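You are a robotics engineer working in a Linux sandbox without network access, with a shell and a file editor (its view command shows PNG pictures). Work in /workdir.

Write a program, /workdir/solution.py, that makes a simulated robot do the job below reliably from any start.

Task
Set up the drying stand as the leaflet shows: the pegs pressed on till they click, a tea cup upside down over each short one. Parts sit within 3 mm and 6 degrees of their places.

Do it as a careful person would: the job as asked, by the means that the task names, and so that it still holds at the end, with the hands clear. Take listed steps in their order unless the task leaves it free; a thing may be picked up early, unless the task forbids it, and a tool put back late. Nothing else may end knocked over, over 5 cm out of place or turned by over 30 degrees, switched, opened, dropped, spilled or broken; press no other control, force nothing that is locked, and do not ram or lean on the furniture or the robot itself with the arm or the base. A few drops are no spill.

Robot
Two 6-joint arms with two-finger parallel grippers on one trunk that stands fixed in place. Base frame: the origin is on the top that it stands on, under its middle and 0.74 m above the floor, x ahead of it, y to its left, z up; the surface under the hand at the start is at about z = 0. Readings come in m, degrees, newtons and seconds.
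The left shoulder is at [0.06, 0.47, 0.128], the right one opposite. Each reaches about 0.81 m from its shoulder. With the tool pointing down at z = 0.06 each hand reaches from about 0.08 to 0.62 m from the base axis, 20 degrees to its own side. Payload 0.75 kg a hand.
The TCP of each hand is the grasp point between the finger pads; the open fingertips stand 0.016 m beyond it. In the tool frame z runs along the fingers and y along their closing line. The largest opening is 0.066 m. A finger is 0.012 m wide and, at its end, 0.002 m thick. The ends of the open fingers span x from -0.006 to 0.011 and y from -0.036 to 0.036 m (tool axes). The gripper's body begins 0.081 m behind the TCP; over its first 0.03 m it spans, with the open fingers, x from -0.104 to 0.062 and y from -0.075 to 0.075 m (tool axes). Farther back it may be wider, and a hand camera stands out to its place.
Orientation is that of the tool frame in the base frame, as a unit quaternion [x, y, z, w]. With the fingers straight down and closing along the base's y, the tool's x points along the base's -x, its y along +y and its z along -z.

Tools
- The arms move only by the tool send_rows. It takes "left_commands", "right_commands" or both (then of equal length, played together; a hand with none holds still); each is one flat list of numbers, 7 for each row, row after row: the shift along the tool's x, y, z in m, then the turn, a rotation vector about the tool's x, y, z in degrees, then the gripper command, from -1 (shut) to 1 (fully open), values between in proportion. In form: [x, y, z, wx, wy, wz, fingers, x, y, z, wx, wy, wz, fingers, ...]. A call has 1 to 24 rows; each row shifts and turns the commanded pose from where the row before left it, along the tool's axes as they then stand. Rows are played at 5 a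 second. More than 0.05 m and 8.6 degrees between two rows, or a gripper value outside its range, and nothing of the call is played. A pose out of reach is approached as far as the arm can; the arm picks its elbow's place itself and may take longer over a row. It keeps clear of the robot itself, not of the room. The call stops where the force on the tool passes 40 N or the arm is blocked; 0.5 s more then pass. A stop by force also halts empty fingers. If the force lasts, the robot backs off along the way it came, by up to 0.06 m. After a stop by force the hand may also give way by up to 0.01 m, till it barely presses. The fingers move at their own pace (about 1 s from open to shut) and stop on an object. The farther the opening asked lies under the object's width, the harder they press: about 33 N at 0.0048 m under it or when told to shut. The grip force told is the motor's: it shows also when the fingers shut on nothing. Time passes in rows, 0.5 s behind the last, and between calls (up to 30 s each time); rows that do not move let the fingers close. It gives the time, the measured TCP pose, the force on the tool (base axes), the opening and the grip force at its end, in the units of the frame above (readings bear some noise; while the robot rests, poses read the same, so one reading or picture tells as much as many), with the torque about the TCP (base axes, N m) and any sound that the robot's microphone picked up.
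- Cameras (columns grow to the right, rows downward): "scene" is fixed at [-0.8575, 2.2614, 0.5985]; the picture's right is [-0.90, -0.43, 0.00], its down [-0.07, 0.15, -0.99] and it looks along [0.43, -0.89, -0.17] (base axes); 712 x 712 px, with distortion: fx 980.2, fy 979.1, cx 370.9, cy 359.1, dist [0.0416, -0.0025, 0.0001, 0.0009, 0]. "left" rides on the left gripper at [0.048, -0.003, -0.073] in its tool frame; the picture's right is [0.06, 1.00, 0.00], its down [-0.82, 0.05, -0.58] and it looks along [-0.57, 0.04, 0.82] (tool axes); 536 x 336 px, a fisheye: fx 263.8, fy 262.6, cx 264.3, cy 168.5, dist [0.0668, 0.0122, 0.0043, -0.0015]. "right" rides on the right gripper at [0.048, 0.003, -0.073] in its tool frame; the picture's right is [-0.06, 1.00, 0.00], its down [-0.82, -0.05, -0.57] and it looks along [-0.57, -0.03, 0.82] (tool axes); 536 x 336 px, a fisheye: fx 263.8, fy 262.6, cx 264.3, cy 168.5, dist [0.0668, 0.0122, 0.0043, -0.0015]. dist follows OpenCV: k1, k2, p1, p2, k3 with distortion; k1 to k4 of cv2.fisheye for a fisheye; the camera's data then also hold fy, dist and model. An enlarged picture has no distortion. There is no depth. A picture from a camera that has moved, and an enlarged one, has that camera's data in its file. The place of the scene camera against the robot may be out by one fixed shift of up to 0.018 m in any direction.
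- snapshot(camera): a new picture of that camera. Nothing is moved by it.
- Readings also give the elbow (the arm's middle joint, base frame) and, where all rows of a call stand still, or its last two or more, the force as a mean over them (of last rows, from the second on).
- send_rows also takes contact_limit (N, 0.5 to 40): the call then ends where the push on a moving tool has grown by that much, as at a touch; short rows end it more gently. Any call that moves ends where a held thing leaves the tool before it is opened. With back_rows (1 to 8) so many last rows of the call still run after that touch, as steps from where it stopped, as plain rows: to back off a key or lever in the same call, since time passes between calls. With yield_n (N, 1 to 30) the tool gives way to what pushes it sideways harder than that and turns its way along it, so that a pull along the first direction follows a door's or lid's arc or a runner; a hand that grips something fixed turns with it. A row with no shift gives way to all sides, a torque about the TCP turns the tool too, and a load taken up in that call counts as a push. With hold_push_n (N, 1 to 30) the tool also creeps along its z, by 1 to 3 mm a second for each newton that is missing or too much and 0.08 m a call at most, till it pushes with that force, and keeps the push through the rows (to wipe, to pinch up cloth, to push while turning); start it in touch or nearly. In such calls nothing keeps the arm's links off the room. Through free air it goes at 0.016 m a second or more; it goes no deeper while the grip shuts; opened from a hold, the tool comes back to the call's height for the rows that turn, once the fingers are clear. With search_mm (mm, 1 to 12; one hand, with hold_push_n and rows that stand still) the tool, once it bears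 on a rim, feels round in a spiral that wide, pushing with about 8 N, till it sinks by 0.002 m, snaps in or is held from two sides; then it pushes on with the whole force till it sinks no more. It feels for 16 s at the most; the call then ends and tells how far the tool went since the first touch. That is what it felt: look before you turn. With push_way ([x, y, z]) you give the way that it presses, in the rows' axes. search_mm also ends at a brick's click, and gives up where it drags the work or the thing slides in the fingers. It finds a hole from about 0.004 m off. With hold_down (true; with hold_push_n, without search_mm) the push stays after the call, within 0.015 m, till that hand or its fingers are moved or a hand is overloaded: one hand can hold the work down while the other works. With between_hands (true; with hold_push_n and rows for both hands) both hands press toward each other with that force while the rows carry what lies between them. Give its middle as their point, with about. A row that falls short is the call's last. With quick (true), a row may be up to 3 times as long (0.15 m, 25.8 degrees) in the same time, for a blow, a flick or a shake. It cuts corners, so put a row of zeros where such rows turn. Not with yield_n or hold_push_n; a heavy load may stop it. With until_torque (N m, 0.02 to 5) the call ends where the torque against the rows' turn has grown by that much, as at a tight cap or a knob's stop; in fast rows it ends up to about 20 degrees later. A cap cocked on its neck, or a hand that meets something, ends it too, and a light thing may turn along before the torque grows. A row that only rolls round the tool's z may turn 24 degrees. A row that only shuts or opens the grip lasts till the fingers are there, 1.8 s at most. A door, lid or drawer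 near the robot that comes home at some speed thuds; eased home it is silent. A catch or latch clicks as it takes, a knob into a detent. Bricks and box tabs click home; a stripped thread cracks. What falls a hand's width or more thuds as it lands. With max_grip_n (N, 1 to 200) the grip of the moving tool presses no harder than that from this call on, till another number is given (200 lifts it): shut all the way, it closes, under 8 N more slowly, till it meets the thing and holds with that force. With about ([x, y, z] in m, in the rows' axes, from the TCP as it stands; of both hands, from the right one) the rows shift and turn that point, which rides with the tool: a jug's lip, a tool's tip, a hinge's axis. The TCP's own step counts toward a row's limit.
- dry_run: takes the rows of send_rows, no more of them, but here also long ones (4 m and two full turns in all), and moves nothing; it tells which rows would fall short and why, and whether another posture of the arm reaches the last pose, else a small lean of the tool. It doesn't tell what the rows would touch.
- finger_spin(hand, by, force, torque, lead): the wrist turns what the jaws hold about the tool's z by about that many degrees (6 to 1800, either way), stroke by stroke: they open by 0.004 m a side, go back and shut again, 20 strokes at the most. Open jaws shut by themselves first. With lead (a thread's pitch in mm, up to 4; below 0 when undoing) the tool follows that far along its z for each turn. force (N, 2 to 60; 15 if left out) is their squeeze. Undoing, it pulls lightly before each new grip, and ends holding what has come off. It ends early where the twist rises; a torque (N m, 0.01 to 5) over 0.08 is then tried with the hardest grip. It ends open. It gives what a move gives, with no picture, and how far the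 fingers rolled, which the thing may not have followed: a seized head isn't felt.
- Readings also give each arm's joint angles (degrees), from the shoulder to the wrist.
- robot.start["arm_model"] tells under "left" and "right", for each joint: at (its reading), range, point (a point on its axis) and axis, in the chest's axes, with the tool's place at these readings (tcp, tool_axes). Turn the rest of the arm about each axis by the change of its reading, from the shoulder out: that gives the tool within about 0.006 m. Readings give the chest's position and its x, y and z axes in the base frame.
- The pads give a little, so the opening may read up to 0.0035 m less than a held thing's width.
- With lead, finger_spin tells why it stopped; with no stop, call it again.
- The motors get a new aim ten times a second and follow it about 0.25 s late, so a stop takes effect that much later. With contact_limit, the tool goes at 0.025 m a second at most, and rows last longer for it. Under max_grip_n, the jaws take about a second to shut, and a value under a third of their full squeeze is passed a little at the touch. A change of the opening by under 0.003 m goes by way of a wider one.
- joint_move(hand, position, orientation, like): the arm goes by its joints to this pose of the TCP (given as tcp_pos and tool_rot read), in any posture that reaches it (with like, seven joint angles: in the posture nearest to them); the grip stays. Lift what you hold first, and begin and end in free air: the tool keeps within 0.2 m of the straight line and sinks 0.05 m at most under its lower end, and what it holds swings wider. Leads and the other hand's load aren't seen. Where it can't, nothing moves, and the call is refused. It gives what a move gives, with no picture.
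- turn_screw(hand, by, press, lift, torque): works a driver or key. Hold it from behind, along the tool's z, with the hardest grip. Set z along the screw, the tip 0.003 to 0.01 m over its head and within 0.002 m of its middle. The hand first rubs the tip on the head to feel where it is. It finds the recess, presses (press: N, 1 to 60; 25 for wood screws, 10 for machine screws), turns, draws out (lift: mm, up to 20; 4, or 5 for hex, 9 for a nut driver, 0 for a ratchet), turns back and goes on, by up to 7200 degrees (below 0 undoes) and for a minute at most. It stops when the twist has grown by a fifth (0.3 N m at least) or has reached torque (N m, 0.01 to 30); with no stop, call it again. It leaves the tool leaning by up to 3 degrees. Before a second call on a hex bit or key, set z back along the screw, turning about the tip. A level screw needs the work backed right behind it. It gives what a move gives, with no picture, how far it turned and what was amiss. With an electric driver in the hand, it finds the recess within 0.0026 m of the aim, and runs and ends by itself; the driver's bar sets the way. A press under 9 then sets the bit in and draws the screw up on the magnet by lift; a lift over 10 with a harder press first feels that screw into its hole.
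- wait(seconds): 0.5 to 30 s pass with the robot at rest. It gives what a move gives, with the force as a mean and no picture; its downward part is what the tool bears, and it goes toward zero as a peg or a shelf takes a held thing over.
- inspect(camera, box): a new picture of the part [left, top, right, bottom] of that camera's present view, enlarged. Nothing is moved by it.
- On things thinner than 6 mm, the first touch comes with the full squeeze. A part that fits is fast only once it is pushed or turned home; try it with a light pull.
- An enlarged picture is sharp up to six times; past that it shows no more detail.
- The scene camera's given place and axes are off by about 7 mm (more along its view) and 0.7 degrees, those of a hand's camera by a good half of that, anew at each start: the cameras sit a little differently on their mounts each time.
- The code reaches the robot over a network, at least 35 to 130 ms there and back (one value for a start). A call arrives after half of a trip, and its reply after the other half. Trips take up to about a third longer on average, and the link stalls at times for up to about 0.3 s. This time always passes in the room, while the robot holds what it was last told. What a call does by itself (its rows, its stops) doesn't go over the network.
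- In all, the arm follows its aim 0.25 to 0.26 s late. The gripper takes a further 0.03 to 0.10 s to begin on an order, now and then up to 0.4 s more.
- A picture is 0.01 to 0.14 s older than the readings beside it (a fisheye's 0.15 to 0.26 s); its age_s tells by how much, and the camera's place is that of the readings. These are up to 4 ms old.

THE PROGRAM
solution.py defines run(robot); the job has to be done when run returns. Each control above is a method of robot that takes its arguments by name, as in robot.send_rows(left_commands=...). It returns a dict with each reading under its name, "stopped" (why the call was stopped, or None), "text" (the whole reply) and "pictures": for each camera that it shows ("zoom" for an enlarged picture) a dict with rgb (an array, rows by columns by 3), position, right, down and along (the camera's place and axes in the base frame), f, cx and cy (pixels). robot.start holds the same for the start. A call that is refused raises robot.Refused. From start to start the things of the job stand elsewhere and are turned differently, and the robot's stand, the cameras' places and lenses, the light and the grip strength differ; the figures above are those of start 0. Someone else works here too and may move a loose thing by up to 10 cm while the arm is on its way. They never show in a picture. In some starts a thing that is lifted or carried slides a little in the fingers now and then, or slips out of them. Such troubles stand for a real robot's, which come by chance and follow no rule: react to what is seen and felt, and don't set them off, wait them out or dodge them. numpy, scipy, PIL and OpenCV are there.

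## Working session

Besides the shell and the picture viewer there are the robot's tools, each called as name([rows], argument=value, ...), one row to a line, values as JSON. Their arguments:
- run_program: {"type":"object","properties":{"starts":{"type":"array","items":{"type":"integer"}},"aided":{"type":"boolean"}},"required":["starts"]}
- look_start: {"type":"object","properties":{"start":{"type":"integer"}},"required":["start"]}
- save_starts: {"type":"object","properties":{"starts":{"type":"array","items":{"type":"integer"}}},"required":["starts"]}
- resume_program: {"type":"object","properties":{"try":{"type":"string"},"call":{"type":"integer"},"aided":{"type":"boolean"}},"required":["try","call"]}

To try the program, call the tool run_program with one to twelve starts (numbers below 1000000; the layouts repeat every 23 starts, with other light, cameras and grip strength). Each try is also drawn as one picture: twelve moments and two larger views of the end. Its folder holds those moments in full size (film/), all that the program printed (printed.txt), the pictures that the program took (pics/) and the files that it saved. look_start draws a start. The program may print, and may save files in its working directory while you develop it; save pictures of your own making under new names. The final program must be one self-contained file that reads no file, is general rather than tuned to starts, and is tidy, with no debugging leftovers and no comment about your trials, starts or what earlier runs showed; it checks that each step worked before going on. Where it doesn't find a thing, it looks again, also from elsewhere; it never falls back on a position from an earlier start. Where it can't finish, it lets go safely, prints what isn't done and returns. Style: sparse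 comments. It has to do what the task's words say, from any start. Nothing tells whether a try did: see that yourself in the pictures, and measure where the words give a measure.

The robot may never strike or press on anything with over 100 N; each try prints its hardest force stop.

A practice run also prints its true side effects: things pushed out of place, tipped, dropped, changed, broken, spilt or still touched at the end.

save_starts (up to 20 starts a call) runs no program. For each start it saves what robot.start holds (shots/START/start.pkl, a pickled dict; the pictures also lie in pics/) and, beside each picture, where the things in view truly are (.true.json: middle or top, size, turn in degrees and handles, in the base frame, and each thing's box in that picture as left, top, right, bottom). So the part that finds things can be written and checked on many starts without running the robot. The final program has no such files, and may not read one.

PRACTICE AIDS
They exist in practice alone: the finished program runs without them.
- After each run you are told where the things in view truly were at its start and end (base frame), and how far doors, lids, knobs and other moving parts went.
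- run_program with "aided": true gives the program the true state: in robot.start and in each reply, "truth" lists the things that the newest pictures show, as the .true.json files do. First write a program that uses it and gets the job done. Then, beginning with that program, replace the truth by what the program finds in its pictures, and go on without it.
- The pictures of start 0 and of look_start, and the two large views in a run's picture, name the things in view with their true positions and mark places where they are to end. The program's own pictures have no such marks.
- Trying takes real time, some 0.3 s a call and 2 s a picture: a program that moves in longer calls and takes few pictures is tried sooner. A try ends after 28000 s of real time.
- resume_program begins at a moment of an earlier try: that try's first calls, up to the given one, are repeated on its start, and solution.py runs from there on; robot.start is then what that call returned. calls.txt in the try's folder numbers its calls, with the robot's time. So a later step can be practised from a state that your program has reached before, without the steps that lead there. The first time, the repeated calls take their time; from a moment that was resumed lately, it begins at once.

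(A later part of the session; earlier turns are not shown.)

```bash
cd /workdir; cat src/50_arm.py src/65_errand.py
```

```text
# ------------------------------------------------------------------- the arms

JOINT_LOW = np.array([-170, -90, -78, -80, 12, -165]) * DEG
JOINT_HIGH = np.array([170, 66, 72, 80, 120, 165]) * DEG
JOINT_SPARE = 4 * DEG
STIFFNESS = np.array([43, 265, 227, 78, 37, 10.4])
USEFUL_REACH = 0.585
FINE_JOINTS = [0, 3, 4, 5]
TOUCH = 8.0
ENTERED = 0.0035


class Trouble(Exception):
    """Something is not as expected, and the table has to be looked over anew."""


def eased(count):
    return (1 - np.cos(np.linspace(0, np.pi, count + 1)[1:])) / 2


def sag_and_play(q):
    """How far each joint's aim must lie from the joint to bear gravity, and how much more to overcome friction."""
    tool, points, axes = chain(np.zeros(3), q)
    masses = ((0.6, points[2], 2), (0.6, points[3], 3), (0.9, tool((0, 0, -0.11)), 6))
    load = sum(mass * ((at - points)[:, 0] * axes[:, 1] - (at - points)[:, 1] * axes[:, 0]) * (np.arange(6) < joints)
               for mass, at, joints in masses)
    sag = np.array([0, -0.1, -0.35, 0, 0, 0]) - load * (0, 1.48, 0, 6.6, 3.5, 0)
    return sag * DEG, np.array([0.14, 0.47 + 0.83 * load[1], 0.47, 0.12, 0.22, 0.17]) * DEG


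class Arm:
    """Moves one arm to true poses, allowing for its geometry's errors and its joints' friction."""

    def __init__(self, robot, hand):
        self.robot, self.hand = robot, hand
        start = robot.start
        self.shoulder = np.add(start["chest position"], start["arm_model"][hand]["point"][1])
        self.heard = ""
        self.read(start)
        self.kinematics = Kinematics(self.shoulder, self.reading.inv() * camera_reading(start["pictures"][hand]))
        self.aim, self.synced = self.q, False
        self.way, self.trim = np.zeros((2, 6))
        self.gap = FULL_OPENING

    def read(self, reply):
        self.reply = reply
        self.reading = Pose(reply[self.hand + "_tcp_pos"], Rotation.from_quat(reply[self.hand + "_tool_rot"]).as_matrix())
        self.opening, self.squeeze = reply[self.hand + "_grip_width"], reply[self.hand + "_gripper_force"]
        self.q = joints_for(self.shoulder, self.reading)
        self.heard += str(reply.get("heard") or "")

    @property
    def tool(self):
        return self.kinematics.tool(self.q)

    def slack(self, tool):
        """How far within reach a pose lies, in m; negative where the arm can't take it."""
        q = self.kinematics.joints(tool)
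        room = min((q - JOINT_LOW).min(), (JOINT_HIGH - q).min()) * 0.2
        return min(USEFUL_REACH - stretch(self.shoulder, tool), room)

    def joints(self, tool):
        return np.clip(self.kinematics.joints(tool), JOINT_LOW - JOINT_SPARE, JOINT_HIGH + JOINT_SPARE)

    def sync(self):
        """Rows are relative, so the commanded pose has to be made known at the start and after a stop."""
        aim = self.q + sag_and_play(self.q)[0]
        pose = chain(self.shoulder, aim)[0]
        try:
            self.read(self.robot.joint_move(hand=self.hand, position=pose.p.tolist(), like=self.reply[self.hand + "_joint angles"],
                                            orientation=Rotation.from_matrix(pose.R).as_quat().tolist()))
        except self.robot.Refused:
            return
        self.aim, self.synced = aim, True
        self.way, self.trim = np.zeros((2, 6))

    def _rows(self, a, b):
        step = chain(self.shoulder, a)[0].inv() * chain(self.shoulder, b)[0]
        turn = rotvec(step.R) / DEG
        if norm(step.p) < 0.049 and norm(turn) < 8.5 and np.abs(b - a).max() < 20 * DEG:
            return [[*step.p, *turn]]
        return self._rows(a, (a + b) / 2) + self._rows((a + b) / 2, b)

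    def send(self, aims, still=0):
        """Plays commanded joint angles as rows; raises Trouble if the arm is stopped."""
        rows = [row for a, b in zip([self.aim, *aims], aims) for row in self._rows(a, b)] + [[0] * 6] * still
        rows = [row + [2 * self.gap / FULL_OPENING - 1] for row in rows]
        for i in range(0, len(rows), 24):
            self.read(self.robot.send_rows(**{self.hand + "_commands": np.ravel(rows[i:i + 24]).tolist()}))
            if self.reply["stopped"]:
                self.aim, self.synced, self.way = self.q, False, np.zeros(6)
                raise Trouble("the %s arm was stopped: %s" % (self.hand, self.reply["stopped"]))
        self.aim = [self.aim, *aims][-1]

    def fingers(self, gap):
        self.gap = gap
        self.send([], 1)

    def follow(self, path, still=0):
        if not self.synced:
            self.sync()
        q, aim, aims, run = self.q, self.aim, [], np.zeros(6)
        for goal in path:
            moving = np.abs(goal - q) > 0.05 * DEG
            way = np.where(moving, np.sign(goal - q), self.way)
            run = run * (way == self.way) + np.abs(goal - q) * moving
            self.way, q = way, np.where(moving, goal, q)
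            sag, play = sag_and_play(goal)
            aim = np.where(moving, goal + sag + self.trim + way * play, aim)
            aims.append(aim)
        self.send(aims, still)
        self.trim = np.clip(self.trim + 0.4 * (q - self.q) * (run > 0.6 * DEG), -0.8 * DEG, 0.8 * DEG)

    def nudge(self, change):
        """Turns joints by small angles, taking up the play of those that turn round."""
        way = np.where(np.abs(change) > 0.025 * DEG, np.sign(change), 0)
        taken_up = (way - self.way) * sag_and_play(self.q)[1] * 0.8
        aim = self.aim + (change + taken_up) * (way != 0)
        self.way = np.where(way != 0, way, self.way)
        self.send([(self.aim + aim) / 2, aim])

    def relax(self):
        if not self.synced:
            return
        self.way = np.zeros(6)
        self.send([self.q + sag_and_play(self.q)[0] + self.trim])

    def jacobian(self, point):
        _, points, axes = chain(self.shoulder, self.q + self.kinematics.zeros)
        return np.c_[np.cross(axes, self.kinematics.base.inv()(point) - points), axes].T

    def align(self, held, goal, tolerance):
        """Steers by the waist and the wrist, so that the shoulder alone can let the held frame down onto the goal."""
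        weights = np.array([1 / (0.1 * MM), 1 / (0.1 * MM), 0, 1 / DEG, 1 / DEG, 3 / DEG])
        damping = np.diag(np.square(np.array([0.5, 4, 0.5, 1]) / DEG))
        for _ in range(7):
            now = self.tool * held
            jac, change = self.jacobian(now.p), np.zeros(6)
            error = goal.minus(now) + jac[:, 1] * max(now.p[2] - goal.p[2], 0) / jac[2, 1]
            if norm(error[:2]) < tolerance and abs(error[5]) < tolerance / 0.035:
                return
            a = jac[:, FINE_JOINTS] * weights[:, None]
            change[FINE_JOINTS] = np.linalg.solve(a.T @ a + damping, a.T @ (error * weights))
            self.nudge(change * (np.abs(change) > 0.15 * np.abs(change).max()))

    def approach(self, held, goal, above=0.008):
        q = self.joints(goal * held.inv())
        q[1] -= above / norm(goal.p[:2] - self.shoulder[:2])
        self.straight(self.kinematics.tool(q), 0.012)
        self.align(held, goal, 0.55 * MM)

    def lower(self, held, goal, entry=0.0, force=TOUCH, until=None):
        """Lets the held frame down by the shoulder, gently till it is past the entry's height, then with that force.

        The other joints keep it upright from the entry on and bear their share of the load. Returns the height left.
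        """
        jac = self.jacobian((self.tool * held).p)
        sinking, bearing, lever = -np.linalg.inv(jac)[:, 2], -jac[2] / STIFFNESS, -jac[2, 1]
        lag, unloaded = (sum(sag_and_play(self.q)) + self.trim)[1], self.aim
        if self.way[1] > 0:
            lag += np.clip(self.aim[1] - self.q[1] - lag, -0.4 * DEG, 0.4 * DEG) / 2
        self.way[1], self.heard = 1, ""
        guided = min(entry, (self.tool * held).p[2] - goal.p[2])
        for _ in range(14):
            left = (self.tool * held).p[2] - goal.p[2]
            pressing = (self.aim[1] - self.q[1] - lag) / bearing[1]
            most = force if left < entry - ENTERED else TOUCH
            if left < 0.7 * MM or pressing > most or (until and until in self.heard):
                break
            drop = min(max(left - entry, 0) + min(most + 3 - pressing, 9) * bearing[1] * lever, left)
            aim = unloaded + sinking * max(guided - left, 0) + bearing * max(pressing - 4, 0)
            aim[1] = self.aim[1] + max(drop, MM) / lever + max(-pressing - 3, 0) * bearing[1]
            self.send([self.aim + (aim - self.aim) * t for t in (0.4, 0.8, 1)])
        return (self.tool * held).p[2] - goal.p[2]

    def line(self, start, goal, step=0.03):
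        """Joint angles along a straight line of the tool."""
        d = goal.minus(start)
        count = 1 + int(np.pi / 2 * max(norm(d[:3]) / step, norm(d[3:]) / (7 * DEG)))
        return [self.joints(start.plus(d * t)) for t in eased(count)]

    def straight(self, goal, step=0.02, still=0):
        self.follow(self.line(self.tool, goal, step), still)

    def swing(self, start, goal):
        """Joint angles along a straight line of the joints."""
        a, b = self.joints(start), self.joints(goal)
        poses = [chain(self.shoulder, a + (b - a) * t)[0] for t in np.linspace(0, 1, 7)]
        steps = np.array([p.minus(o) for p, o in zip(poses, poses[1:])]).reshape(6, 2, 3)
        rate = (np.linalg.norm(steps, axis=2) / (0.04, 7.5 * DEG)).max() * 6
        t = np.cumsum([0.3, 0.65] + [1] * int(rate) + [0.65, 0.35, 0.15])
        return [a + (b - a) * s for s in t / t[-1]]

    def at_height(self, tool, z):
        """That pose at another height, drawn in toward the shoulder if it must be."""
        wrist = tool.p - tool.R[:, 2] * WRIST_TO_TCP - self.shoulder + UP * (z - tool.p[2])
        most = np.sqrt(max((USEFUL_REACH + 0.005) ** 2 - wrist[2] ** 2, 0.01))
        inward = wrist[:2] * min(0, most / norm(wrist[:2]) - 1)
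        return tool.moved(*inward, z - tool.p[2])


# ------------------------------------------------------------ moving one part

# How far above its seat a part is clear of what receives it, and where it has to be in line with it.
CLEAR = {PEG: 0.012, TALL_PEG: 0.012, CUP: 0.048, HOOP: 0.008, HOLDER: 0.008, DIVIDER: 0.067}
ENTRY = {**CLEAR, CUP: 0.0, DIVIDER: 0.063}
STAND_DEPTH = 0.016
ALL_THE_WAY = 1.0
LOOK_OVER = 0.028
LIFT = 0.045
PRESS = 28.0
EMPTY = 0.0008
# How far a held part may be from a guess (y: the closing line, z: its own), how far to search, how much better it must fit.
FIRM = ((0.6 * MM, 0.2 * MM, 0.3 * MM, 0.2 * DEG, 0.5 * DEG), (2.5 * MM, 1.2 * MM), 0.0)
SLID = ((4 * MM, 0.3 * MM, 4 * MM, 0.2 * DEG, 0.6 * DEG), (7 * MM, 4 * MM, 2 * MM, 1.2 * MM), 0.1)
TURNED = ((4 * MM, 0.4 * MM, 4 * MM, 0.5 * DEG, 6 * DEG), SLID[1], 0.17)
GUESSES = [(0, 0, FIRM), (0, 0, SLID), (0.009, 0, SLID), (0, 0, TURNED),
           *((drop, pivot * DEG, TURNED) for drop in (0.002, 0.012) for pivot in (-14, 14))]
AIMS = [np.zeros(3)] * 2 + [rot_z(i * 144 * DEG)[:, 0] * (0.9 + 0.2 * i) * MM for i in range(5)]


def seen_edge_on(kind, grip):
    """Whether the hand's camera can't tell where the part is within its own plane."""
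    return kind is DIVIDER and not grip.turn


def fit_held(view, kind, grip, expected):
    """The pose of a held part, the share of its outline that fits, and whether it has slid or pivoted."""
    view.hidden = view.paint(kind.wires, expected, 1, view.hidden)
    closing, upright = view.tool.R[:, 1], expected.R[:, 2]
    middle, axes = Pose(UP * grip.height), np.kron(np.eye(2), np.c_[np.cross(closing, upright), closing, upright])
    pieces = [piece - middle.p for piece in kind.pieces]
    twist = (2.5 if grip.turn else 0.5) * DEG
    best, score, count = None, -np.inf, 0
    for drop, pivot, (sigmas, reaches, margin) in GUESSES[:1] if seen_edge_on(kind, grip) else GUESSES:
        guess = (expected * middle).plus(np.r_[-UP * drop, closing * pivot])
        info = axes @ spread(*sigmas, twist) @ axes.T
        pose, _, [(fitting, in_sight)] = fit_part([view], pieces, kind.material, guess, info, reaches)
        share = fitting / max(in_sight, 1)
        if share - margin > score and fitting >= 1.1 * count:
            best, score, count = (pose * middle.inv(), share, margin > 0), share - margin, fitting
        if best[1] > 0.87:
            break
    return best


class Errand:
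    def __init__(self, job, thing, move):
        self.job, self.table, self.thing, self.move = job, job.table, thing, move
        self.arm, self.grip, self.kind = move.arm, move.grip, thing.kind
        self.held = self.gripped = self.origin = None

    def check_grip(self):
        if not max(self.grip.width - 0.006, EMPTY) < self.arm.opening < self.grip.width + 0.002:
            raise Trouble("the %s is not between the fingers" % self.kind.name)

    def pick(self):
        arm, thing, lean = self.arm, self.thing, self.move.lean
        arm.gap = gap_for(self.grip)
        self.job.travel(arm, backed_off(grasp_pose(self.move.source, self.grip, lean)))
        view = self.job.look(arm)
        thing.pose = self.move.source
        part, share, _ = self.table.refit([view], thing)
        if share < 0.45 or norm(part.p - thing.pose.p) > 0.008:
            raise Trouble("the %s is no longer where it was" % self.kind.name)
        near = [t for t in self.table.things if t.place is None and t is not thing and norm(t.pose.p - part.p) < 0.18]
        if not self.job.just_surveyed and any(self.table.gone(view, t) for t in near):
            raise Trouble("a part near the %s has been moved" % self.kind.name)
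        self.job.just_surveyed = False
        if not seen_edge_on(self.kind, self.grip):
            thing.pose = part if self.kind.period else Pose(part.p, thing.pose.R)
        self.close_on(thing.pose)
        self.lift()

    def close_on(self, part):
        arm, tool = self.arm, grasp_pose(part, self.grip, self.move.lean)
        arm.straight(tool.moved(z=MM))
        arm.align(Pose(), tool, 1.3 * MM)
        if arm.tool.p[2] > tool.p[2] + 2.5 * MM and arm.lower(Pose(), tool.moved(z=MM)) > 4 * MM:
            raise Trouble("the fingers met something at the " + self.kind.name)
        arm.fingers(0)
        self.check_grip()
        held = arm.tool.inv() * part
        self.held = self.gripped = held.moved(y=-held(UP * self.grip.height)[1])
        self.origin = arm.tool * self.held

    def lift(self):
        """Lifts the part and makes sure of the grip before carrying it anywhere."""
        arm = self.arm
        opening, squeeze = arm.opening, arm.squeeze
        arm.straight(arm.tool.moved(z=LIFT))
        if arm.squeeze < squeeze / 2:
            arm.fingers(0)
        if abs(arm.opening - opening) > 1.3 * MM:
            raise Trouble("the %s slipped as it was lifted" % self.kind.name)

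    def measure(self):
        """Sees how the part sits in the hand, and returns the picture."""
        self.check_grip()
        view = self.job.look(self.arm)
        pose, share, slid = fit_held(view, self.kind, self.grip, view.tool * self.gripped)
        if share < 0.4:
            raise Trouble("the %s has shifted in the hand" % self.kind.name)
        self.thing.pose, self.held = pose, view.tool.inv() * pose
        if slid:
            self.gripped = self.held
        return view

    def hover(self, target, height):
        """Holds the part over the target; returns the picture from there and the target, turned to suit a round part."""
        self.job.travel(self.arm, target.moved(z=height) * self.held.inv(), self.thing, self.held)
        view = self.measure()
        if not self.kind.period:
            target = standing(*target.p[:2], self.thing.pose.yaw, target.p[2])
        tool = target * self.held.inv()
        if self.arm.slack(tool) < -0.01 or room_for(self.arm, [tool], gap_for(self.grip), self.table.obstacles(self.thing)) < -0.002:
            raise Trouble("the %s sits badly in the hand" % self.kind.name)
        return view, target

    def enter(self, seat):
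        """Lets the part down into its seat; False where it doesn't get there."""
        arm, held, entry = self.arm, self.held, ENTRY[self.kind]
        arm.approach(held, seat.moved(z=max(entry - MM, 0)))
        self.check_grip()
        if self.kind in (PEG, TALL_PEG):
            with suppress(Trouble):
                arm.lower(held, seat.moved(z=-0.004), entry + 0.004, PRESS, "snap")
            return "snap" in arm.heard
        if self.kind is DIVIDER:
            return arm.lower(held, seat.moved(z=entry - 0.008), 0.008) < ENTERED and self.slide_home(seat)
        if self.kind is CUP:
            arm.lower(held, seat.moved(z=MM))
            arm.align(held, seat, 0.55 * MM)
        return arm.lower(held, seat.moved(z=0.3 * MM), entry) < ENTERED

    def slide_home(self, seat):
        """Follows the grooves down in stages; a divider that has slid in the fingers gets there early."""
        for height in (0.04, 0.025, 0.012):
            self.arm.straight(seat.moved(z=height + 0.003) * self.held.inv(), 0.01)
            if self.arm.lower(self.held, seat.moved(z=height), ALL_THE_WAY, 2 * TOUCH) > ENTERED:
                return False
        return self.arm.lower(self.held, seat, ALL_THE_WAY) < 0.012

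    def put(self, place):
        arm, thing, kind = self.arm, self.thing, self.kind
        seat = min(turns_of(kind, self.table.seat(kind, place)), key=lambda p: norm(p.minus(self.move.target)))
        for aim in AIMS:
            view, seat = self.hover(seat, CLEAR[kind] + LOOK_OVER)
            error, in_place = self.table.sight_slab(view, seat.p)
            if in_place is False:
                raise Trouble("the slab has been moved")
            if self.enter(seat.moved(*(error + aim))):
                break
            self.check_grip()
            arm.straight(arm.tool.moved(z=seat.p[2] + CLEAR[kind] + 0.012 - (arm.tool * self.held).p[2]))
        else:
            raise Trouble("the %s doesn't go into its place" % kind.name)
        thing.pose, thing.place = seat, place
        view = self.let_go()
        if kind not in (PEG, TALL_PEG):
            pose, share, in_sight = self.table.refit([view], thing)
            if in_sight > 40 and share < 0.2:
                raise Trouble("the %s didn't stay in its place" % kind.name)
            thing.pose = pose.moved(*-self.table.sight_slab(view, seat.p)[0])
        if kind is CUP and norm(thing.pose.p - seat.p) > 1.8 * MM:
            thing.place = None

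    def set_down(self, target):
        target = self.hover(target, LOOK_OVER)[1]
        self.arm.approach(self.held, target)
        self.arm.lower(self.held, target)
        self.thing.pose = target
        self.thing.pose, share, _ = self.table.refit([self.let_go()], self.thing)
        if share < 0.45:
            raise Trouble("the %s didn't stay where it was set down" % self.kind.name)

    def let_go(self):
        """Opens the hand and backs off; returns the picture from there."""
        arm = self.arm
        arm.relax()
        arm.fingers(gap_for(self.grip))
        self.held = None
        arm.straight(backed_off(arm.tool), still=2)
        return self.job.look(arm)

    def take_back(self):
        """Sets the part down where it was; the divider has to find the slot in its stand."""
        arm, held, origin = self.arm, self.held, self.origin
        self.thing.pose = origin
        if norm((arm.tool * held).p[:2] - origin.p[:2]) > 0.01:
            arm.straight(arm.at_height(arm.tool, arm.tool.p[2] + 0.015))
            self.job.travel(arm, origin.moved(z=LIFT) * held.inv(), self.thing, held)
        if self.kind is DIVIDER:
            for aim in AIMS[1:]:
                arm.approach(held, origin.moved(*aim[:2], STAND_DEPTH))
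                if arm.lower(held, origin, STAND_DEPTH) < 0.01:
                    break
                arm.straight(arm.tool.moved(z=0.015))
        else:
            arm.lower(held, origin, ALL_THE_WAY)
        arm.relax()

    def give_up(self):
        """Takes a part that is still in the hand back to where it was, and clears the hand."""
        arm = self.arm
        if self.held is not None and arm.opening > EMPTY and self.thing.place is None:
            with suppress(Trouble):
                self.take_back()
        arm.fingers(gap_for(self.grip))
        self.held = None
        arm.straight(arm.at_height(backed_off(arm.tool, 0.04), arm.tool.p[2] + 0.04))
```

```bash
cd /workdir; cat src/70_job.py src/46_boxes.py src/48_room.py src/25_hand.py; cat t54.py fake.py dev/trace.py dev/log.py
```

```text
# -------------------------------------------------------------------- the job

# Where the hands look from: x, y, z, heading, lean, roll.
LOOKS = {
    "right": [(0.34, -0.42, 0.16, 80, 30, 0), (0.46, -0.35, 0.27, 60, 30, -15), (0.37, -0.2, 0.19, 140, -20, 15),
              (0.4, -0.18, 0.18, 160, 30, 0), (0.33, -0.01, 0.26, 90, 30, 0), (0.23, 0.01, 0.16, 10, 30, 15),
              (0.25, -0.13, 0.17, -20, 30, 15), (0.29, -0.07, 0.19, -50, -20, -15), (0.24, -0.12, 0.19, -70, -20, 0),
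              (0.3, -0.32, 0.26, -60, 30, 0), (0.41, -0.28, 0.24, -90, -10, 0), (0.28, -0.46, 0.3, -100, -20, 0),
              (0.31, -0.52, 0.28, 0, -20, 0), (0.46, -0.51, 0.28, 90, -20, 0)],
    "left": [(0.31, 0.24, 0.26, 30, -10, 0), (0.27, 0.11, 0.26, 30, -20, 0), (0.22, 0.09, 0.23, 0, 30, 0),
             (0.19, 0.01, 0.23, -10, -10, -15), (0.38, 0.12, 0.24, -70, 30, 15), (0.41, 0.08, 0.25, -80, 30, -15),
             (0.37, 0.11, 0.24, -160, 30, 15), (0.33, 0.09, 0.22, 170, -20, -15), (0.21, 0.38, 0.28, -110, -20, 0),
             (0.42, 0.37, 0.28, -90, 0, 0)]}
LOOKS_AT_SLAB = 9
MORE_LOOKS = {
    "right": [(0.2, -0.27, 0.19, 150, -15, 0), (0.19, -0.14, 0.19, -150, -15, 0), (0.09, -0.25, 0.2, 110, -10, 0),
              (0.22, -0.3, 0.19, 0, 0, 0), (0.42, -0.52, 0.2, 0, 0, 0), (0.42, -0.46, 0.21, -70, 0, 0),
              (0.3, -0.46, 0.21, -115, 0, 0)],
    "left": [(0.19, 0.14, 0.22, 150, -15, 0), (0.2, 0.25, 0.24, -150, -15, 0), (0.09, 0.24, 0.22, -110, -10, 0),
             (0.39, 0.11, 0.22, 0, 0, 0), (0.43, 0.2, 0.24, 30, 0, 0), (0.3, 0.2, 0.24, 90, -10, 0)]}
PARK = {"left": Pose((0.3, 0.45, 0.31), tool_axes(0)), "right": Pose((0.3, -0.48, 0.26), tool_axes(0))}
ORDER = (PEG, CUP, HOOP, HOLDER, DIVIDER, TALL_PEG)
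SPARE_TRIES = 4


class Job:
    def __init__(self, robot):
        self.robot = robot
        self.arms = [Arm(robot, hand) for hand in HANDS]
        self.table, self.gains = Table(), {}
        self.tries = {kind: 2 * kind.count + SPARE_TRIES for kind in ORDER}
        self.just_surveyed = False

    def travel(self, arm, goal, carried=None, held=None):
        """Goes over everything on the table to a pose; an empty hand also over whatever may have been moved."""
        if not arm.synced:
            arm.sync()
        start, boxes = arm.tool, self.table.obstacles(carried)
        load = [held(carried.kind.points)] if carried else []
        gap = round(max(arm.opening, arm.gap) + 0.002, 3)

        def room(path, *more):
            return room_for(arm, [arm.kinematics.tool(q) for q in path], gap, np.vstack([boxes, *more]), load)
        wanted = min(0.015, room([arm.q, arm.joints(goal)]) - 0.002)
        best = (-np.inf, None)
        for z in max(start.p[2], goal.p[2]) + np.arange(0, 0.26, 0.02):
            up, down = arm.at_height(start, z), arm.at_height(goal, z)
            rise = arm.line(start, up) if z > start.p[2] + 0.003 else []
            sink = arm.line(down, goal) if z > goal.p[2] + 0.001 else []
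            swing = arm.swing(up, down)
            over = room(swing) - wanted if len(swing) <= 6 else room(swing[1:-1], *([] if carried else ANYTHING)) - 0.02
            score = min(over, room(rise[::2] + sink[::2]) - wanted)
            if score > best[0] + 0.001:
                best = (score, rise + swing + sink)
            if score >= 0:
                break
        arm.follow(best[1], still=2)

    def use(self, arm):
        """Parks the other arms."""
        for other in self.arms:
            if other is not arm and norm(other.tool.p - PARK[other.hand].p) > 0.03:
                self.travel(other, PARK[other.hand])

    def view(self, arm, picture, opening):
        return HandView(picture, self.gains[arm.hand], arm.hand, arm.kinematics, arm.kinematics.joints_of(picture), opening)

    def look(self, arm):
        return self.view(arm, self.robot.snapshot(camera=arm.hand)["pictures"][arm.hand], arm.opening)

    def look_round(self, arm, looks):
        self.use(arm)
        arm.gap, boxes, pictures = FULL_OPENING, self.table.obstacles(), []
        for x, y, z, *angles in looks:
            tool = Pose((x, y, z), tool_axes(*np.multiply(angles, DEG)))
            if room_for(arm, [tool], FULL_OPENING, boxes) < 0.025:
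                tool = arm.at_height(tool, z + 0.025)
            if room_for(arm, [tool], FULL_OPENING, boxes) > 0.005:
                self.travel(arm, tool)
                pictures.append(self.robot.snapshot(camera=arm.hand)["pictures"][arm.hand])
        if arm.hand not in self.gains:
            self.gains[arm.hand] = white_balance(pictures)
        return [self.view(arm, picture, FULL_OPENING) for picture in pictures]

    def survey(self):
        """Looks the whole table over, and from further places if a part is still missing."""
        views = []
        for looks in (LOOKS, MORE_LOOKS):
            views += [view for arm in self.arms[::-1] for view in self.look_round(arm, looks[arm.hand])]
            self.use(None)
            self.table.update(views, {arm.hand: arm.kinematics for arm in self.arms})
            if not any(map(self.table.missing, KINDS)):
                break
        self.just_surveyed = True

    def inspect(self):
        """Looks the stand over once more."""
        views = self.look_round(self.arms[1], LOOKS["right"][:LOOKS_AT_SLAB])
        for thing in self.table.things:
            if thing.place is not None and not self.table.confirm(views, thing):
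                raise Trouble("a %s is out of its place" % thing.kind.name)

    def advance(self, kind):
        if not self.table.loose(kind):
            self.tries[kind] //= 3
            raise Trouble("a %s has not been found" % kind.name)
        thing, move, place = plan(self.arms, self.table, kind)
        self.use(move.arm)
        errand = Errand(self, thing, move)
        try:
            errand.pick()
            if place is None:
                errand.set_down(move.target)
            else:
                errand.put(place)
        except Trouble:
            errand.give_up()
            raise

    def work(self):
        tries = self.tries
        surveyed = inspected = False
        for _ in range(sum(tries.values()) + SPARE_TRIES):
            try:
                if not surveyed:
                    self.survey()
                surveyed = True
                kind = next((k for k in ORDER if self.table.vacant(k) and tries[k]), None)
                if kind:
                    tries[kind], inspected = tries[kind] - 1, False
                    self.advance(kind)
                elif inspected:
                    return
                else:
                    inspected = True
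                    self.inspect()
            except Trouble as trouble:
                print("Looking again:", trouble)
                surveyed = False


def run(robot):
    job = Job(robot)
    job.work()
    job.use(None)
    undone = ["%d x %s" % (kind.count - len(job.table.filled(kind)), kind.name)
              for kind in ORDER if len(job.table.filled(kind)) < kind.count]
    print("Not in place: " + ", ".join(undone) if undone else "The drying stand is set up.")
# ------------------------------------------------------------------ obstacles
# An obstacle is an upright box with round corners: x, y, yaw, half length, half width, corner, top, slope of the top.

HOLDER_WALLS = np.array([(0, 0, 35, 28, 55), (33.5, 0, 1.5, 28, 70), (-33.5, 0, 1.5, 28, 70),
                         (0, 25, 35, 3, 70), (0, -25, 35, 3, 70)]) * MM


def boxes_of(kind, pose):
    if pose.tilt < 10 * DEG and kind is HOLDER:
        return np.array([(*pose((x, y, 0))[:2], pose.yaw, a, b, 0, pose.p[2] + top, 0) for x, y, a, b, top in HOLDER_WALLS])
    if pose.tilt < 10 * DEG:
        return np.array([(*pose.p[:2], pose.yaw, a, b, corner, pose.p[2] + top, 0) for a, b, corner, top in kind.boxes])
    points = pose(kind.points)
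    return box_round(points[:, :2], points[:, 2].max())


def box_round(points, top, corner=0.0):
    centre, size, angle = cv2.minAreaRect(points.astype("f4"))
    half = np.divide(size, 2)
    return np.array([(*centre, angle * DEG, *half, min(corner, *half), top, 0)])


def clearance(boxes, points, each=False):
    """Each point's distance from the nearest box, or from each."""
    x, y, yaw, a, b, corner, top, slope = np.asarray(boxes, "f4").T[:, :, None]
    px, py, pz = np.asarray(points, "f4").T
    c, s = np.cos(yaw), np.sin(yaw)
    along = (px - x) * c + (py - y) * s
    u, v = np.abs(along) - a + corner, np.abs((py - y) * c - (px - x) * s) - b + corner
    side = np.hypot(np.maximum(u, 0), np.maximum(v, 0)) + np.minimum(np.maximum(u, v), 0) - corner
    over = (pz - top - slope * along) / np.hypot(1, slope)
    apart = np.where((side > 0) & (over > 0) & (slope == 0), np.hypot(side, over), np.maximum(side, over))
    return apart if each else apart.min(0)




# ------------------------------------------------------------------- the room

ROBOT_BOXES = np.array([(0, side * 0.47, 0, 0.168, 0.106, 0.085, 0.025, 0) for side in (1, -1)]
                       + [(0.06, side * 0.47, 0, 0.065, 0.065, 0.06, 0.17, 0) for side in (1, -1)]
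                       + [(0, 0, 0, 0.058, 0.058, 0.058, 0.045, 0), (-0.015, 0, 0, 0.055, 0.04, 0.035, 0.7, 0)])
LEAFLET_DEPTH, LEAFLET_HEIGHT = 0.146, 0.265
FOREIGN_HEIGHT = 0.115


def slab_boxes(slab):
    local = ([(0, 0, *SLAB_HALF, SLAB_ROUND, SLAB_TOP)] + [(x, y, a + 0.0015, b + 0.0015, 0.002, FRAME_TOP) for x, y, a, b in FRAMES]
             + [(*stud, 0.005, 0.005, 0.005, STUD_TOP) for stud in STUDS + [TALL_STUD]])
    return np.array([(*slab((x, y, 0))[:2], slab.yaw, *rest, 0) for x, y, *rest in local])


def patches(mask):
    count, labels = cv2.connectedComponents(mask.astype(np.uint8))
    return [CELLS[labels.ravel() == i] for i in range(1, count)]


def within(boxes, margin):
    return np.any([clearance([box], FLOOR) < margin for box in boxes], 0)


def leaflet_boxes(cells):
    """A leaflet that leans back from the front edge of its footprint."""
    ys = np.unique(cells[:, 1])
    front = np.array([cells[cells[:, 1] == y, 0].min() for y in ys]) - CELL / 2
    part = np.abs(front - np.median(front)) < 0.025
    part[:3] = part[-3:] = False
    yaw = -np.arctan(np.polyfit(ys[part], front[part], 1)[0]) if part.sum() > 25 else 0.0
    turned_cells = cells @ rot_z(yaw)[:2, :2]
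    edge = np.median((np.c_[front, ys] @ rot_z(yaw)[:2, :2])[:, 0])
    middle, half = turned_cells[:, 1].min() + np.ptp(turned_cells[:, 1]) / 2, np.ptp(turned_cells[:, 1]) / 2 + CELL
    d, h = LEAFLET_DEPTH / 2, LEAFLET_HEIGHT
    return [(*(rot_z(yaw) @ (edge + x, middle, 0))[:2], yaw, d, half, 0, top, slope)
            for x, top, slope in ((d, h / 2, h / LEAFLET_DEPTH), (3 * d, h, 0))]


def ground(views):
    """Which cells of the table are taken, and which are bare."""
    share, weight = likeness_map(views, "other", 0.003)
    taken = share * (weight + 0.1) / (weight + 1e-6) > 0.85
    return taken & (weight > 0.3), ~taken & (weight > 0.3)


def find_room(views, slab):
    """Boxes for the walls, the robot, the leaflets and other large things."""
    taken, bare = ground(views)
    xs, ys = (np.unique(c) for c in CELLS.T)
    back = xs[bare[:, (ys > -0.6) & (ys < 0.35)].mean(1) > 0.1].max()
    right = ys[bare[(xs > 0.15) & (xs < 0.65)].mean(0) > 0.2].min()
    boxes = [(back + 0.2, 0, 0, 0.2, 2, 0, 2, 0), (0, right - 0.2, 0, 2, 0.2, 0, 2, 0), *ROBOT_BOXES]
    taken &= ~within([*boxes, slab_boxes(slab)[0]], 0.008).reshape(CELLS_SHAPE)
    gapless = cv2.morphologyEx(taken.astype(np.uint8), cv2.MORPH_CLOSE, np.ones((3, 3)))
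    for cells in patches(cv2.morphologyEx(gapless, cv2.MORPH_OPEN, np.ones((23, 23)), borderValue=0)):
        if cells[:, 0].max() > back - 0.1:
            boxes += leaflet_boxes(cells)
        else:
            boxes += list(box_round(cells, FOREIGN_HEIGHT))
    return np.array(boxes)


def find_foreign(views, known):
    """Boxes for whatever else stands on the table. The chrome tap mirrors the wood: only its dome stands out."""
    open_cells = (~within(known, 0.012) & (CELLS[:, 0] > 0.03)).reshape(CELLS_SHAPE)
    boxes = [box_round(cells, LEAFLET_HEIGHT if np.ptp(cells[:, 0]) > 0.15 else FOREIGN_HEIGHT, 0.02)[0]
             for cells in patches(ground(views)[0] & open_cells) if len(cells) > 20]
    open_cells &= ~within([*known, *boxes], 0.015).reshape(CELLS_SHAPE) & (CELLS[:, 1] > 0.1).reshape(CELLS_SHAPE)
    domes = cv2.GaussianBlur((likeness_map(views, "other", 0.032)[0] * open_cells) ** 2, (0, 0), 1.5)
    if domes.max() > 0.4:
        x, y = CELLS[domes.argmax()]
        boxes += [(x, y, 0, 0.02, 0.02, 0.02, 0.04, 0), (x + 0.033, y, 0, 0.043, 0.013, 0.01, 0.156, 0)]
    return np.reshape(boxes, (-1, 8))


def stand_box(divider):
    return (*divider.p[:2], divider.yaw, 0.021, 0.026, 0.002, 0.021, 0)
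# ------------------------------------------------------------------ the hand

FULL_OPENING = 0.066
# Cross-sections of a finger: z, x from, x to, y from and y to beyond half the opening, in mm.
FINGER = [(15, -2.5, 9, 0, 2.5), (-42, -19, 21, 4, 34)]
FINGER_ROOT = [(-41, -19, 21, 4, 42), (-48, -22, 28.5, 4, 42), (-62, -26, 30, 5, 42), (-81, -30, 22, 6, 42)]


def section_corners(sections, opening, side):
    return np.array([(x * MM, side * (opening / 2 + y * MM), z * MM)
                     for z, x0, x1, y0, y1 in sections for x in (x0, x1) for y in (y0, y1)])


def finger_pieces(opening):
    return [section_corners(s, opening, side) for s in (FINGER, FINGER_ROOT) for side in (1, -1)]


@lru_cache(maxsize=16)
def finger_points(opening):
    """Points over both fingers' surfaces, closer together toward the tips."""
    tip, base = np.array(FINGER, float)
    sections = [tip + (base - tip) * t for t in (0, 0.1, 0.2, 0.33, 0.47, 0.62, 0.8)] + FINGER_ROOT
    points = [(x * MM, opening / 2 + y * MM, z * MM) for z, x0, x1, y0, y1 in sections
              for x in (x0, (x0 + x1) / 2, x1) for y in (y0, (y0 + y1) / 2, y1)]
    return np.vstack([points, np.multiply(points, (1, -1, 1))])


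def lattice(*axes):
    return np.stack(np.meshgrid(*axes, indexing="ij"), -1).reshape(-1, len(axes))


BODY_POINTS = np.vstack([
    lattice(np.linspace(-0.104, 0.062, 9), np.linspace(-0.075, 0.075, 8), [-0.081]),
    lattice(np.linspace(-0.104, 0.062, 5), [-0.08, -0.03, 0.03, 0.08], [-0.11, -0.14]),
    lattice([0.04, 0.065], [-0.022, 0, 0.022], [-0.062]),
    lattice([-0.045, 0.045], [-0.04, 0.04], [-0.18, -0.22])])


exec(open('fake.py').read().split("if __name__")[0])
def surveys(d):
    """views and the state before each update"""
    L=readlog(d); arms={h:Arm(Stub(L[0][2]),h) for h in HANDS}; S=readlog(d+'/states.pkl'); c=S[-1]
    for h in HANDS: arms[h].kinematics.set(c[h])
    pics=[]
    for n,kw,r in L:
        if n=='snapshot': pics.append((kw['camera'],r['pictures'][kw['camera']],now))
        elif not isinstance(r,str): now=r['time_s']
    tool=lambda i:arms[pics[i][0]].kinematics.tool(arms[pics[i][0]].kinematics.joints_of(pics[i][1]))
    allp=np.array([l[:3] for h in HANDS for l in LOOKS[h]+MORE_LOOKS[h]])
    islook=[np.linalg.norm((allp-tool(i).p)*(1,1,0.3),axis=1).min()<0.02 for i in range(len(pics))]
    out=[];i=0
    while i<len(pics):
        j=i
        while j<len(pics) and islook[j] and not (j>i and norm(tool(j).p[:2]-LOOKS['right'][0][:2])<0.02): j+=1
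        if j-i>=18:
            st=next((s for s in S if s['time']>=pics[j-1][2]),c)
            out.append((lambda i=i,j=j:[HandView(p,c['gains'][h],h,arms[h].kinematics,arms[h].kinematics.joints_of(p),0.066) for h,p,t in pics[i:j]],st,pics[j-1][2],j-i))
        i=max(j,i+1)
    return out,L[0][2]
if __name__=='__main__':
  rows=[]
  for d,k,p in (('016_start80',1,(0.5,-0.209,0.035)),('017_start92',1,(0.405,-0.359,0.023)),('017_start93',1,(0.47,-0.2,0.04))):
    S,start=surveys('runs/'+d); print(d,[(s[2],s[3]) for s in S]); V=S[k][0](); p=np.array(p)
    ims=[crop(v,np.clip(bgr(v)*1.4,0,255).astype(np.uint8),p,0.09,size=220) for v in views_of(V,p)]
    rows.append(np.hstack(ims+[ims[0]*0]*(7-len(ims))))
  cv2.imwrite('tmp/a.png',np.vstack(rows))
"""Dry run with a fake robot: checks rows' limits and travel scores without pictures."""
exec(open('load.py').read())
class Fake:
    class Refused(Exception): pass
    def __init__(s,start):
        s.start=start; s.t=0; s.cmd={h:reading(start,h) for h in HANDS}; s.w={h:0.066 for h in HANDS}
    def reply(s):
        r={'stopped':None,'time_s':round(s.t,1),'text':''}
        for h in HANDS:
            q=joints_for(SH[h],s.cmd[h]); P=chain(SH[h],q-sag_and_play(q)[0])[0]
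            r[h+'_tcp_pos']=P.p; r[h+'_tool_rot']=Rotation.from_matrix(P.R).as_quat(); r[h+'_grip_width']=s.w[h]; r[h+'_joint angles']=None; r[h+'_gripper_force']=0
        return r
    def joint_move(s,hand,position,orientation,like): s.cmd[hand]=Pose(position,Rotation.from_quat(orientation).as_matrix()); return s.reply()
    def send_rows(s,**kw):
        (k,v),=kw.items(); h=k.split('_')[0]; v=np.reshape(v,(-1,7)); assert len(v)<=24
        for row in v:
            assert norm(row[:3])<=0.05 and norm(row[3:6])<=8.6 and abs(row[6])<=1
            s.cmd[h]=s.cmd[h]*Pose(row[:3],rot(row[3:6]*DEG)); s.w[h]=(row[6]+1)*0.033
        s.t+=0.2*len(v)+0.6; return s.reply()
    def snapshot(s,camera): return {'pictures':{camera:None}}
def set_state(job,c):
    tb=job.table; tb.slab=Pose(*c['slab']); tb.room=c['room']; tb.foreign=c['foreign']; tb.stand=c['stand']; job.gains=c['gains']; tb.things=[]
    for a in job.arms: a.kinematics.set(c[a.hand])
    for n,p,R,place in c['things']: tb.things.append(Thing(KN[n],Pose(p,R))); tb.things[-1].place=place
def make_job(st,known=True):
    with open(survey_dir(st)+'/log.pkl','rb') as f: start=pickle.load(f)[2]
    job=Job(Fake(start))
    if known: set_state(job,pickle.load(open(f'/workdir/tmp/state{st}.pkl','rb')))
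    return job
if __name__=='__main__':
  for st in map(int,sys.argv[1:]):
    true=make_job(st); job=make_job(st,False); job.gains=true.gains; job.view=lambda *a:None; boxes=true.table.obstacles(); worst=[]
    f=Arm.follow
    def follow(a,path,still=0):
        ta=true.arms[HANDS.index(a.hand)]; worst.append((round(room_for(ta,[ta.kinematics.tool(q) for q in path],0.066,boxes),3),a.hand,len(worst))); f(a,path,still)
    Arm.follow=follow
    for a in job.arms[::-1]: job.look_round(a,LOOKS[a.hand])
    job.use(None); Arm.follow=f
    o='%d survey %.0f s %s | '%(st,job.robot.t,sorted(worst)[:2]); job=true; t=time.process_time()
    for kind in ORDER:
        while job.table.vacant(kind):
            thing,m,place=plan(job.arms,job.table,kind); o+=' %s%s%.0f'%('' if place is not None else 'RELAY-',m.arm.hand[0],m.cost)
            thing.place=place; thing.pose=m.target
    print(o,'%.0f s'%(time.process_time()-t),flush=True)


import pickle as _pk
def show(d): return np.round(np.asarray(d)*([1e3]*3+[1/DEG]*3),1)
def _wrap(owner,name,before=None,after=None):
    f=getattr(owner,name) if owner else globals()[name]
    def g(*a,**k):
        if before: before(*a,**k)
        r=f(*a,**k)
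        if after: after(r,*a,**k)
        return r
    if owner: setattr(owner,name,g)
    else: globals()[name]=g
_G={'goal':None,'tag':'','job':None,'n':0}
def _goal(tag):
    def b(arm,held,goal,*a,**k): _G['goal']=(held,goal); _G['tag']=tag; _step(arm)
    return b
def _nogoal(*a,**k): _G['goal']=None
def _step(arm):
    if _G['goal']:
        held,goal=_G['goal']; jac=arm.jacobian((arm.tool*held).p); lag=(sum(sag_and_play(arm.q))+arm.trim)[1]
        print('  ',_G['tag'],show((arm.tool*held).minus(goal)),'%.1f N'%((arm.aim[1]-arm.q[1]-lag)/(-jac[2,1]/STIFFNESS[1])),arm.reply.get('heard') or '')
def _sent(r,arm,*a,**k):
    _step(arm)
    if arm.reply.get('heard') and not _G['goal']: print(' HEARD',arm.reply['heard'],arm.reply['time_s'])
_wrap(Arm,'align',_goal('align'),_nogoal); _wrap(Arm,'lower',_goal('lower'),_nogoal); _wrap(Arm,'send',None,_sent)
_wrap(Arm,'sync',_nogoal)
_wrap(Arm,'fingers',None,lambda r,arm,gap: print(' fingers %.3f -> %.4f'%(gap,arm.opening)))
_wrap(Job,'travel',None,lambda r,job,arm,goal,*a: print('  travel',arm.hand,show(arm.tool.minus(goal)),arm.reply['time_s']))
def _fit(r,views,pieces,material,prior,info,*a):
    if len(views)==1:
        v=views[0]
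        with open('rec.pkl','ab') as f: _pk.dump((material,pieces,(prior.p,prior.R),(r[0].p,r[0].R),r[2],v.hand,v.q,v.opening),f)
        _G.setdefault('fits',[]).append(tuple(r[2][0].tolist()))
def _m0(e): _G['fits']=[]; _G['held']=e.held
def _m1(r,e):
    m=Pose(UP*e.grip.height); print(' inhand',show((e.held*m).minus(_G['held']*m)),str(_G['fits']).replace(', ','/').replace(')/(',' '),e.arm.opening)
_wrap(Errand,'measure',_m0,_m1)
_wrap(None,'fit_part',None,_fit)
_wrap(Table,'refit',None,lambda r,tb,views,t: print(' refit',t.kind.name,t.place,len(views),show(r[0].minus(t.pose)),'%.2f %d'%r[1:]))
_wrap(None,'plan',None,lambda r,*a: print(' PLAN',r[0].kind.name,r[1].arm.hand,'cost %.1f lean %.0f turn %.0f'%(r[1].cost,r[1].lean/DEG,r[1].grip.turn/DEG),np.round(r[0].pose.p,3),'tilt %.0f'%(r[0].pose.tilt/DEG),'->',r[2],np.round(r[1].target.p,3),r[1].arm.reply['time_s']))
_wrap(Errand,'enter',None,lambda r,e,seat: print(' entered' if r else 'MISSED '+e.kind.name,show((e.arm.tool*e.held).minus(seat)),e.arm.heard))
def _tracked(r,view,camera,*a):
    if _G.get('sm'): print(' slab marks',r[2],'of',(view.visible(view.lens(camera.inv()(RIMS)),4)&(np.linalg.norm(RIMS-camera.p,axis=1)<0.35)).sum(),show(r[0].minus(camera)))
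_wrap(None,'track_slab',None,_tracked)
_wrap(Table,'sight_slab',lambda *a:_G.update(sm=1),lambda r,*a:(_G.update(sm=0),print('  slab error',np.round(r[0][:2]*1e3,1),r[1])))
_wrap(Job,'__init__',lambda job,r:_G.update(job=job))
def _state(*a):
    job=_G['job']; tb=job.table
    if tb.slab is None: return
    s=dict(gains=job.gains,slab=(tb.slab.p,tb.slab.R),room=tb.room,foreign=tb.foreign,stand=tb.stand,things=[(t.kind.name,t.pose.p,t.pose.R,t.place) for t in tb.things],time=max(a.reply['time_s'] for a in job.arms),**{a.hand:a.kinematics.errors for a in job.arms})
    _pk.dump(s,open('state.pkl','wb'))
    with open('states.pkl','ab') as f: _pk.dump(s,f)
_wrap(Table,'update',_state,lambda r,tb,*a:(_state(),print(' SURVEY',[(t.kind.name[:5],t.place,*np.round(t.pose.p[:2],3).tolist()) for t in tb.things])))
_wrap(Job,'inspect',_state)
_wrap(Errand,'give_up',lambda e:(_nogoal(),_state(),print(' GIVE UP',e.arm.reply['time_s'],np.round(e.arm.tool.p,3),e.arm.opening,e.arm.reply['text'][:300].replace('\n',' '))))


import pickle as _pickle, time as _time
class Recorder:
    def __init__(s, robot):
        s._r=robot; s.start=robot.start; s.Refused=robot.Refused; s._f=open('log.pkl','wb'); s._put('start',{},robot.start)
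    def _put(s,name,kw,reply):
        _pickle.dump((name,kw,reply),s._f); s._f.flush()
    def __getattr__(s,name):
        def call(**kw):
            try: r=getattr(s._r,name)(**kw)
            except s.Refused as e:
                s._put(name,kw,str(e)); print('REFUSED',name,e); raise
            s._put(name,kw,r); return r
        return call
_run=run
def run(robot):
    import sys, contextlib, traceback
    t=_time.time()
    with open('trace.txt','w',buffering=1) as f, contextlib.redirect_stdout(f):
        try: _run(Recorder(robot))
        except BaseException: traceback.print_exc(file=f); raise
    print(''.join(l for l in open('trace.txt') if not l.startswith(' '))[-700:].strip())
    import resource; print('real %.0f s, cpu %.0f s, %d MB'%(_time.time()-t,_time.process_time(),resource.getrusage(0).ru_maxrss/1000))
```

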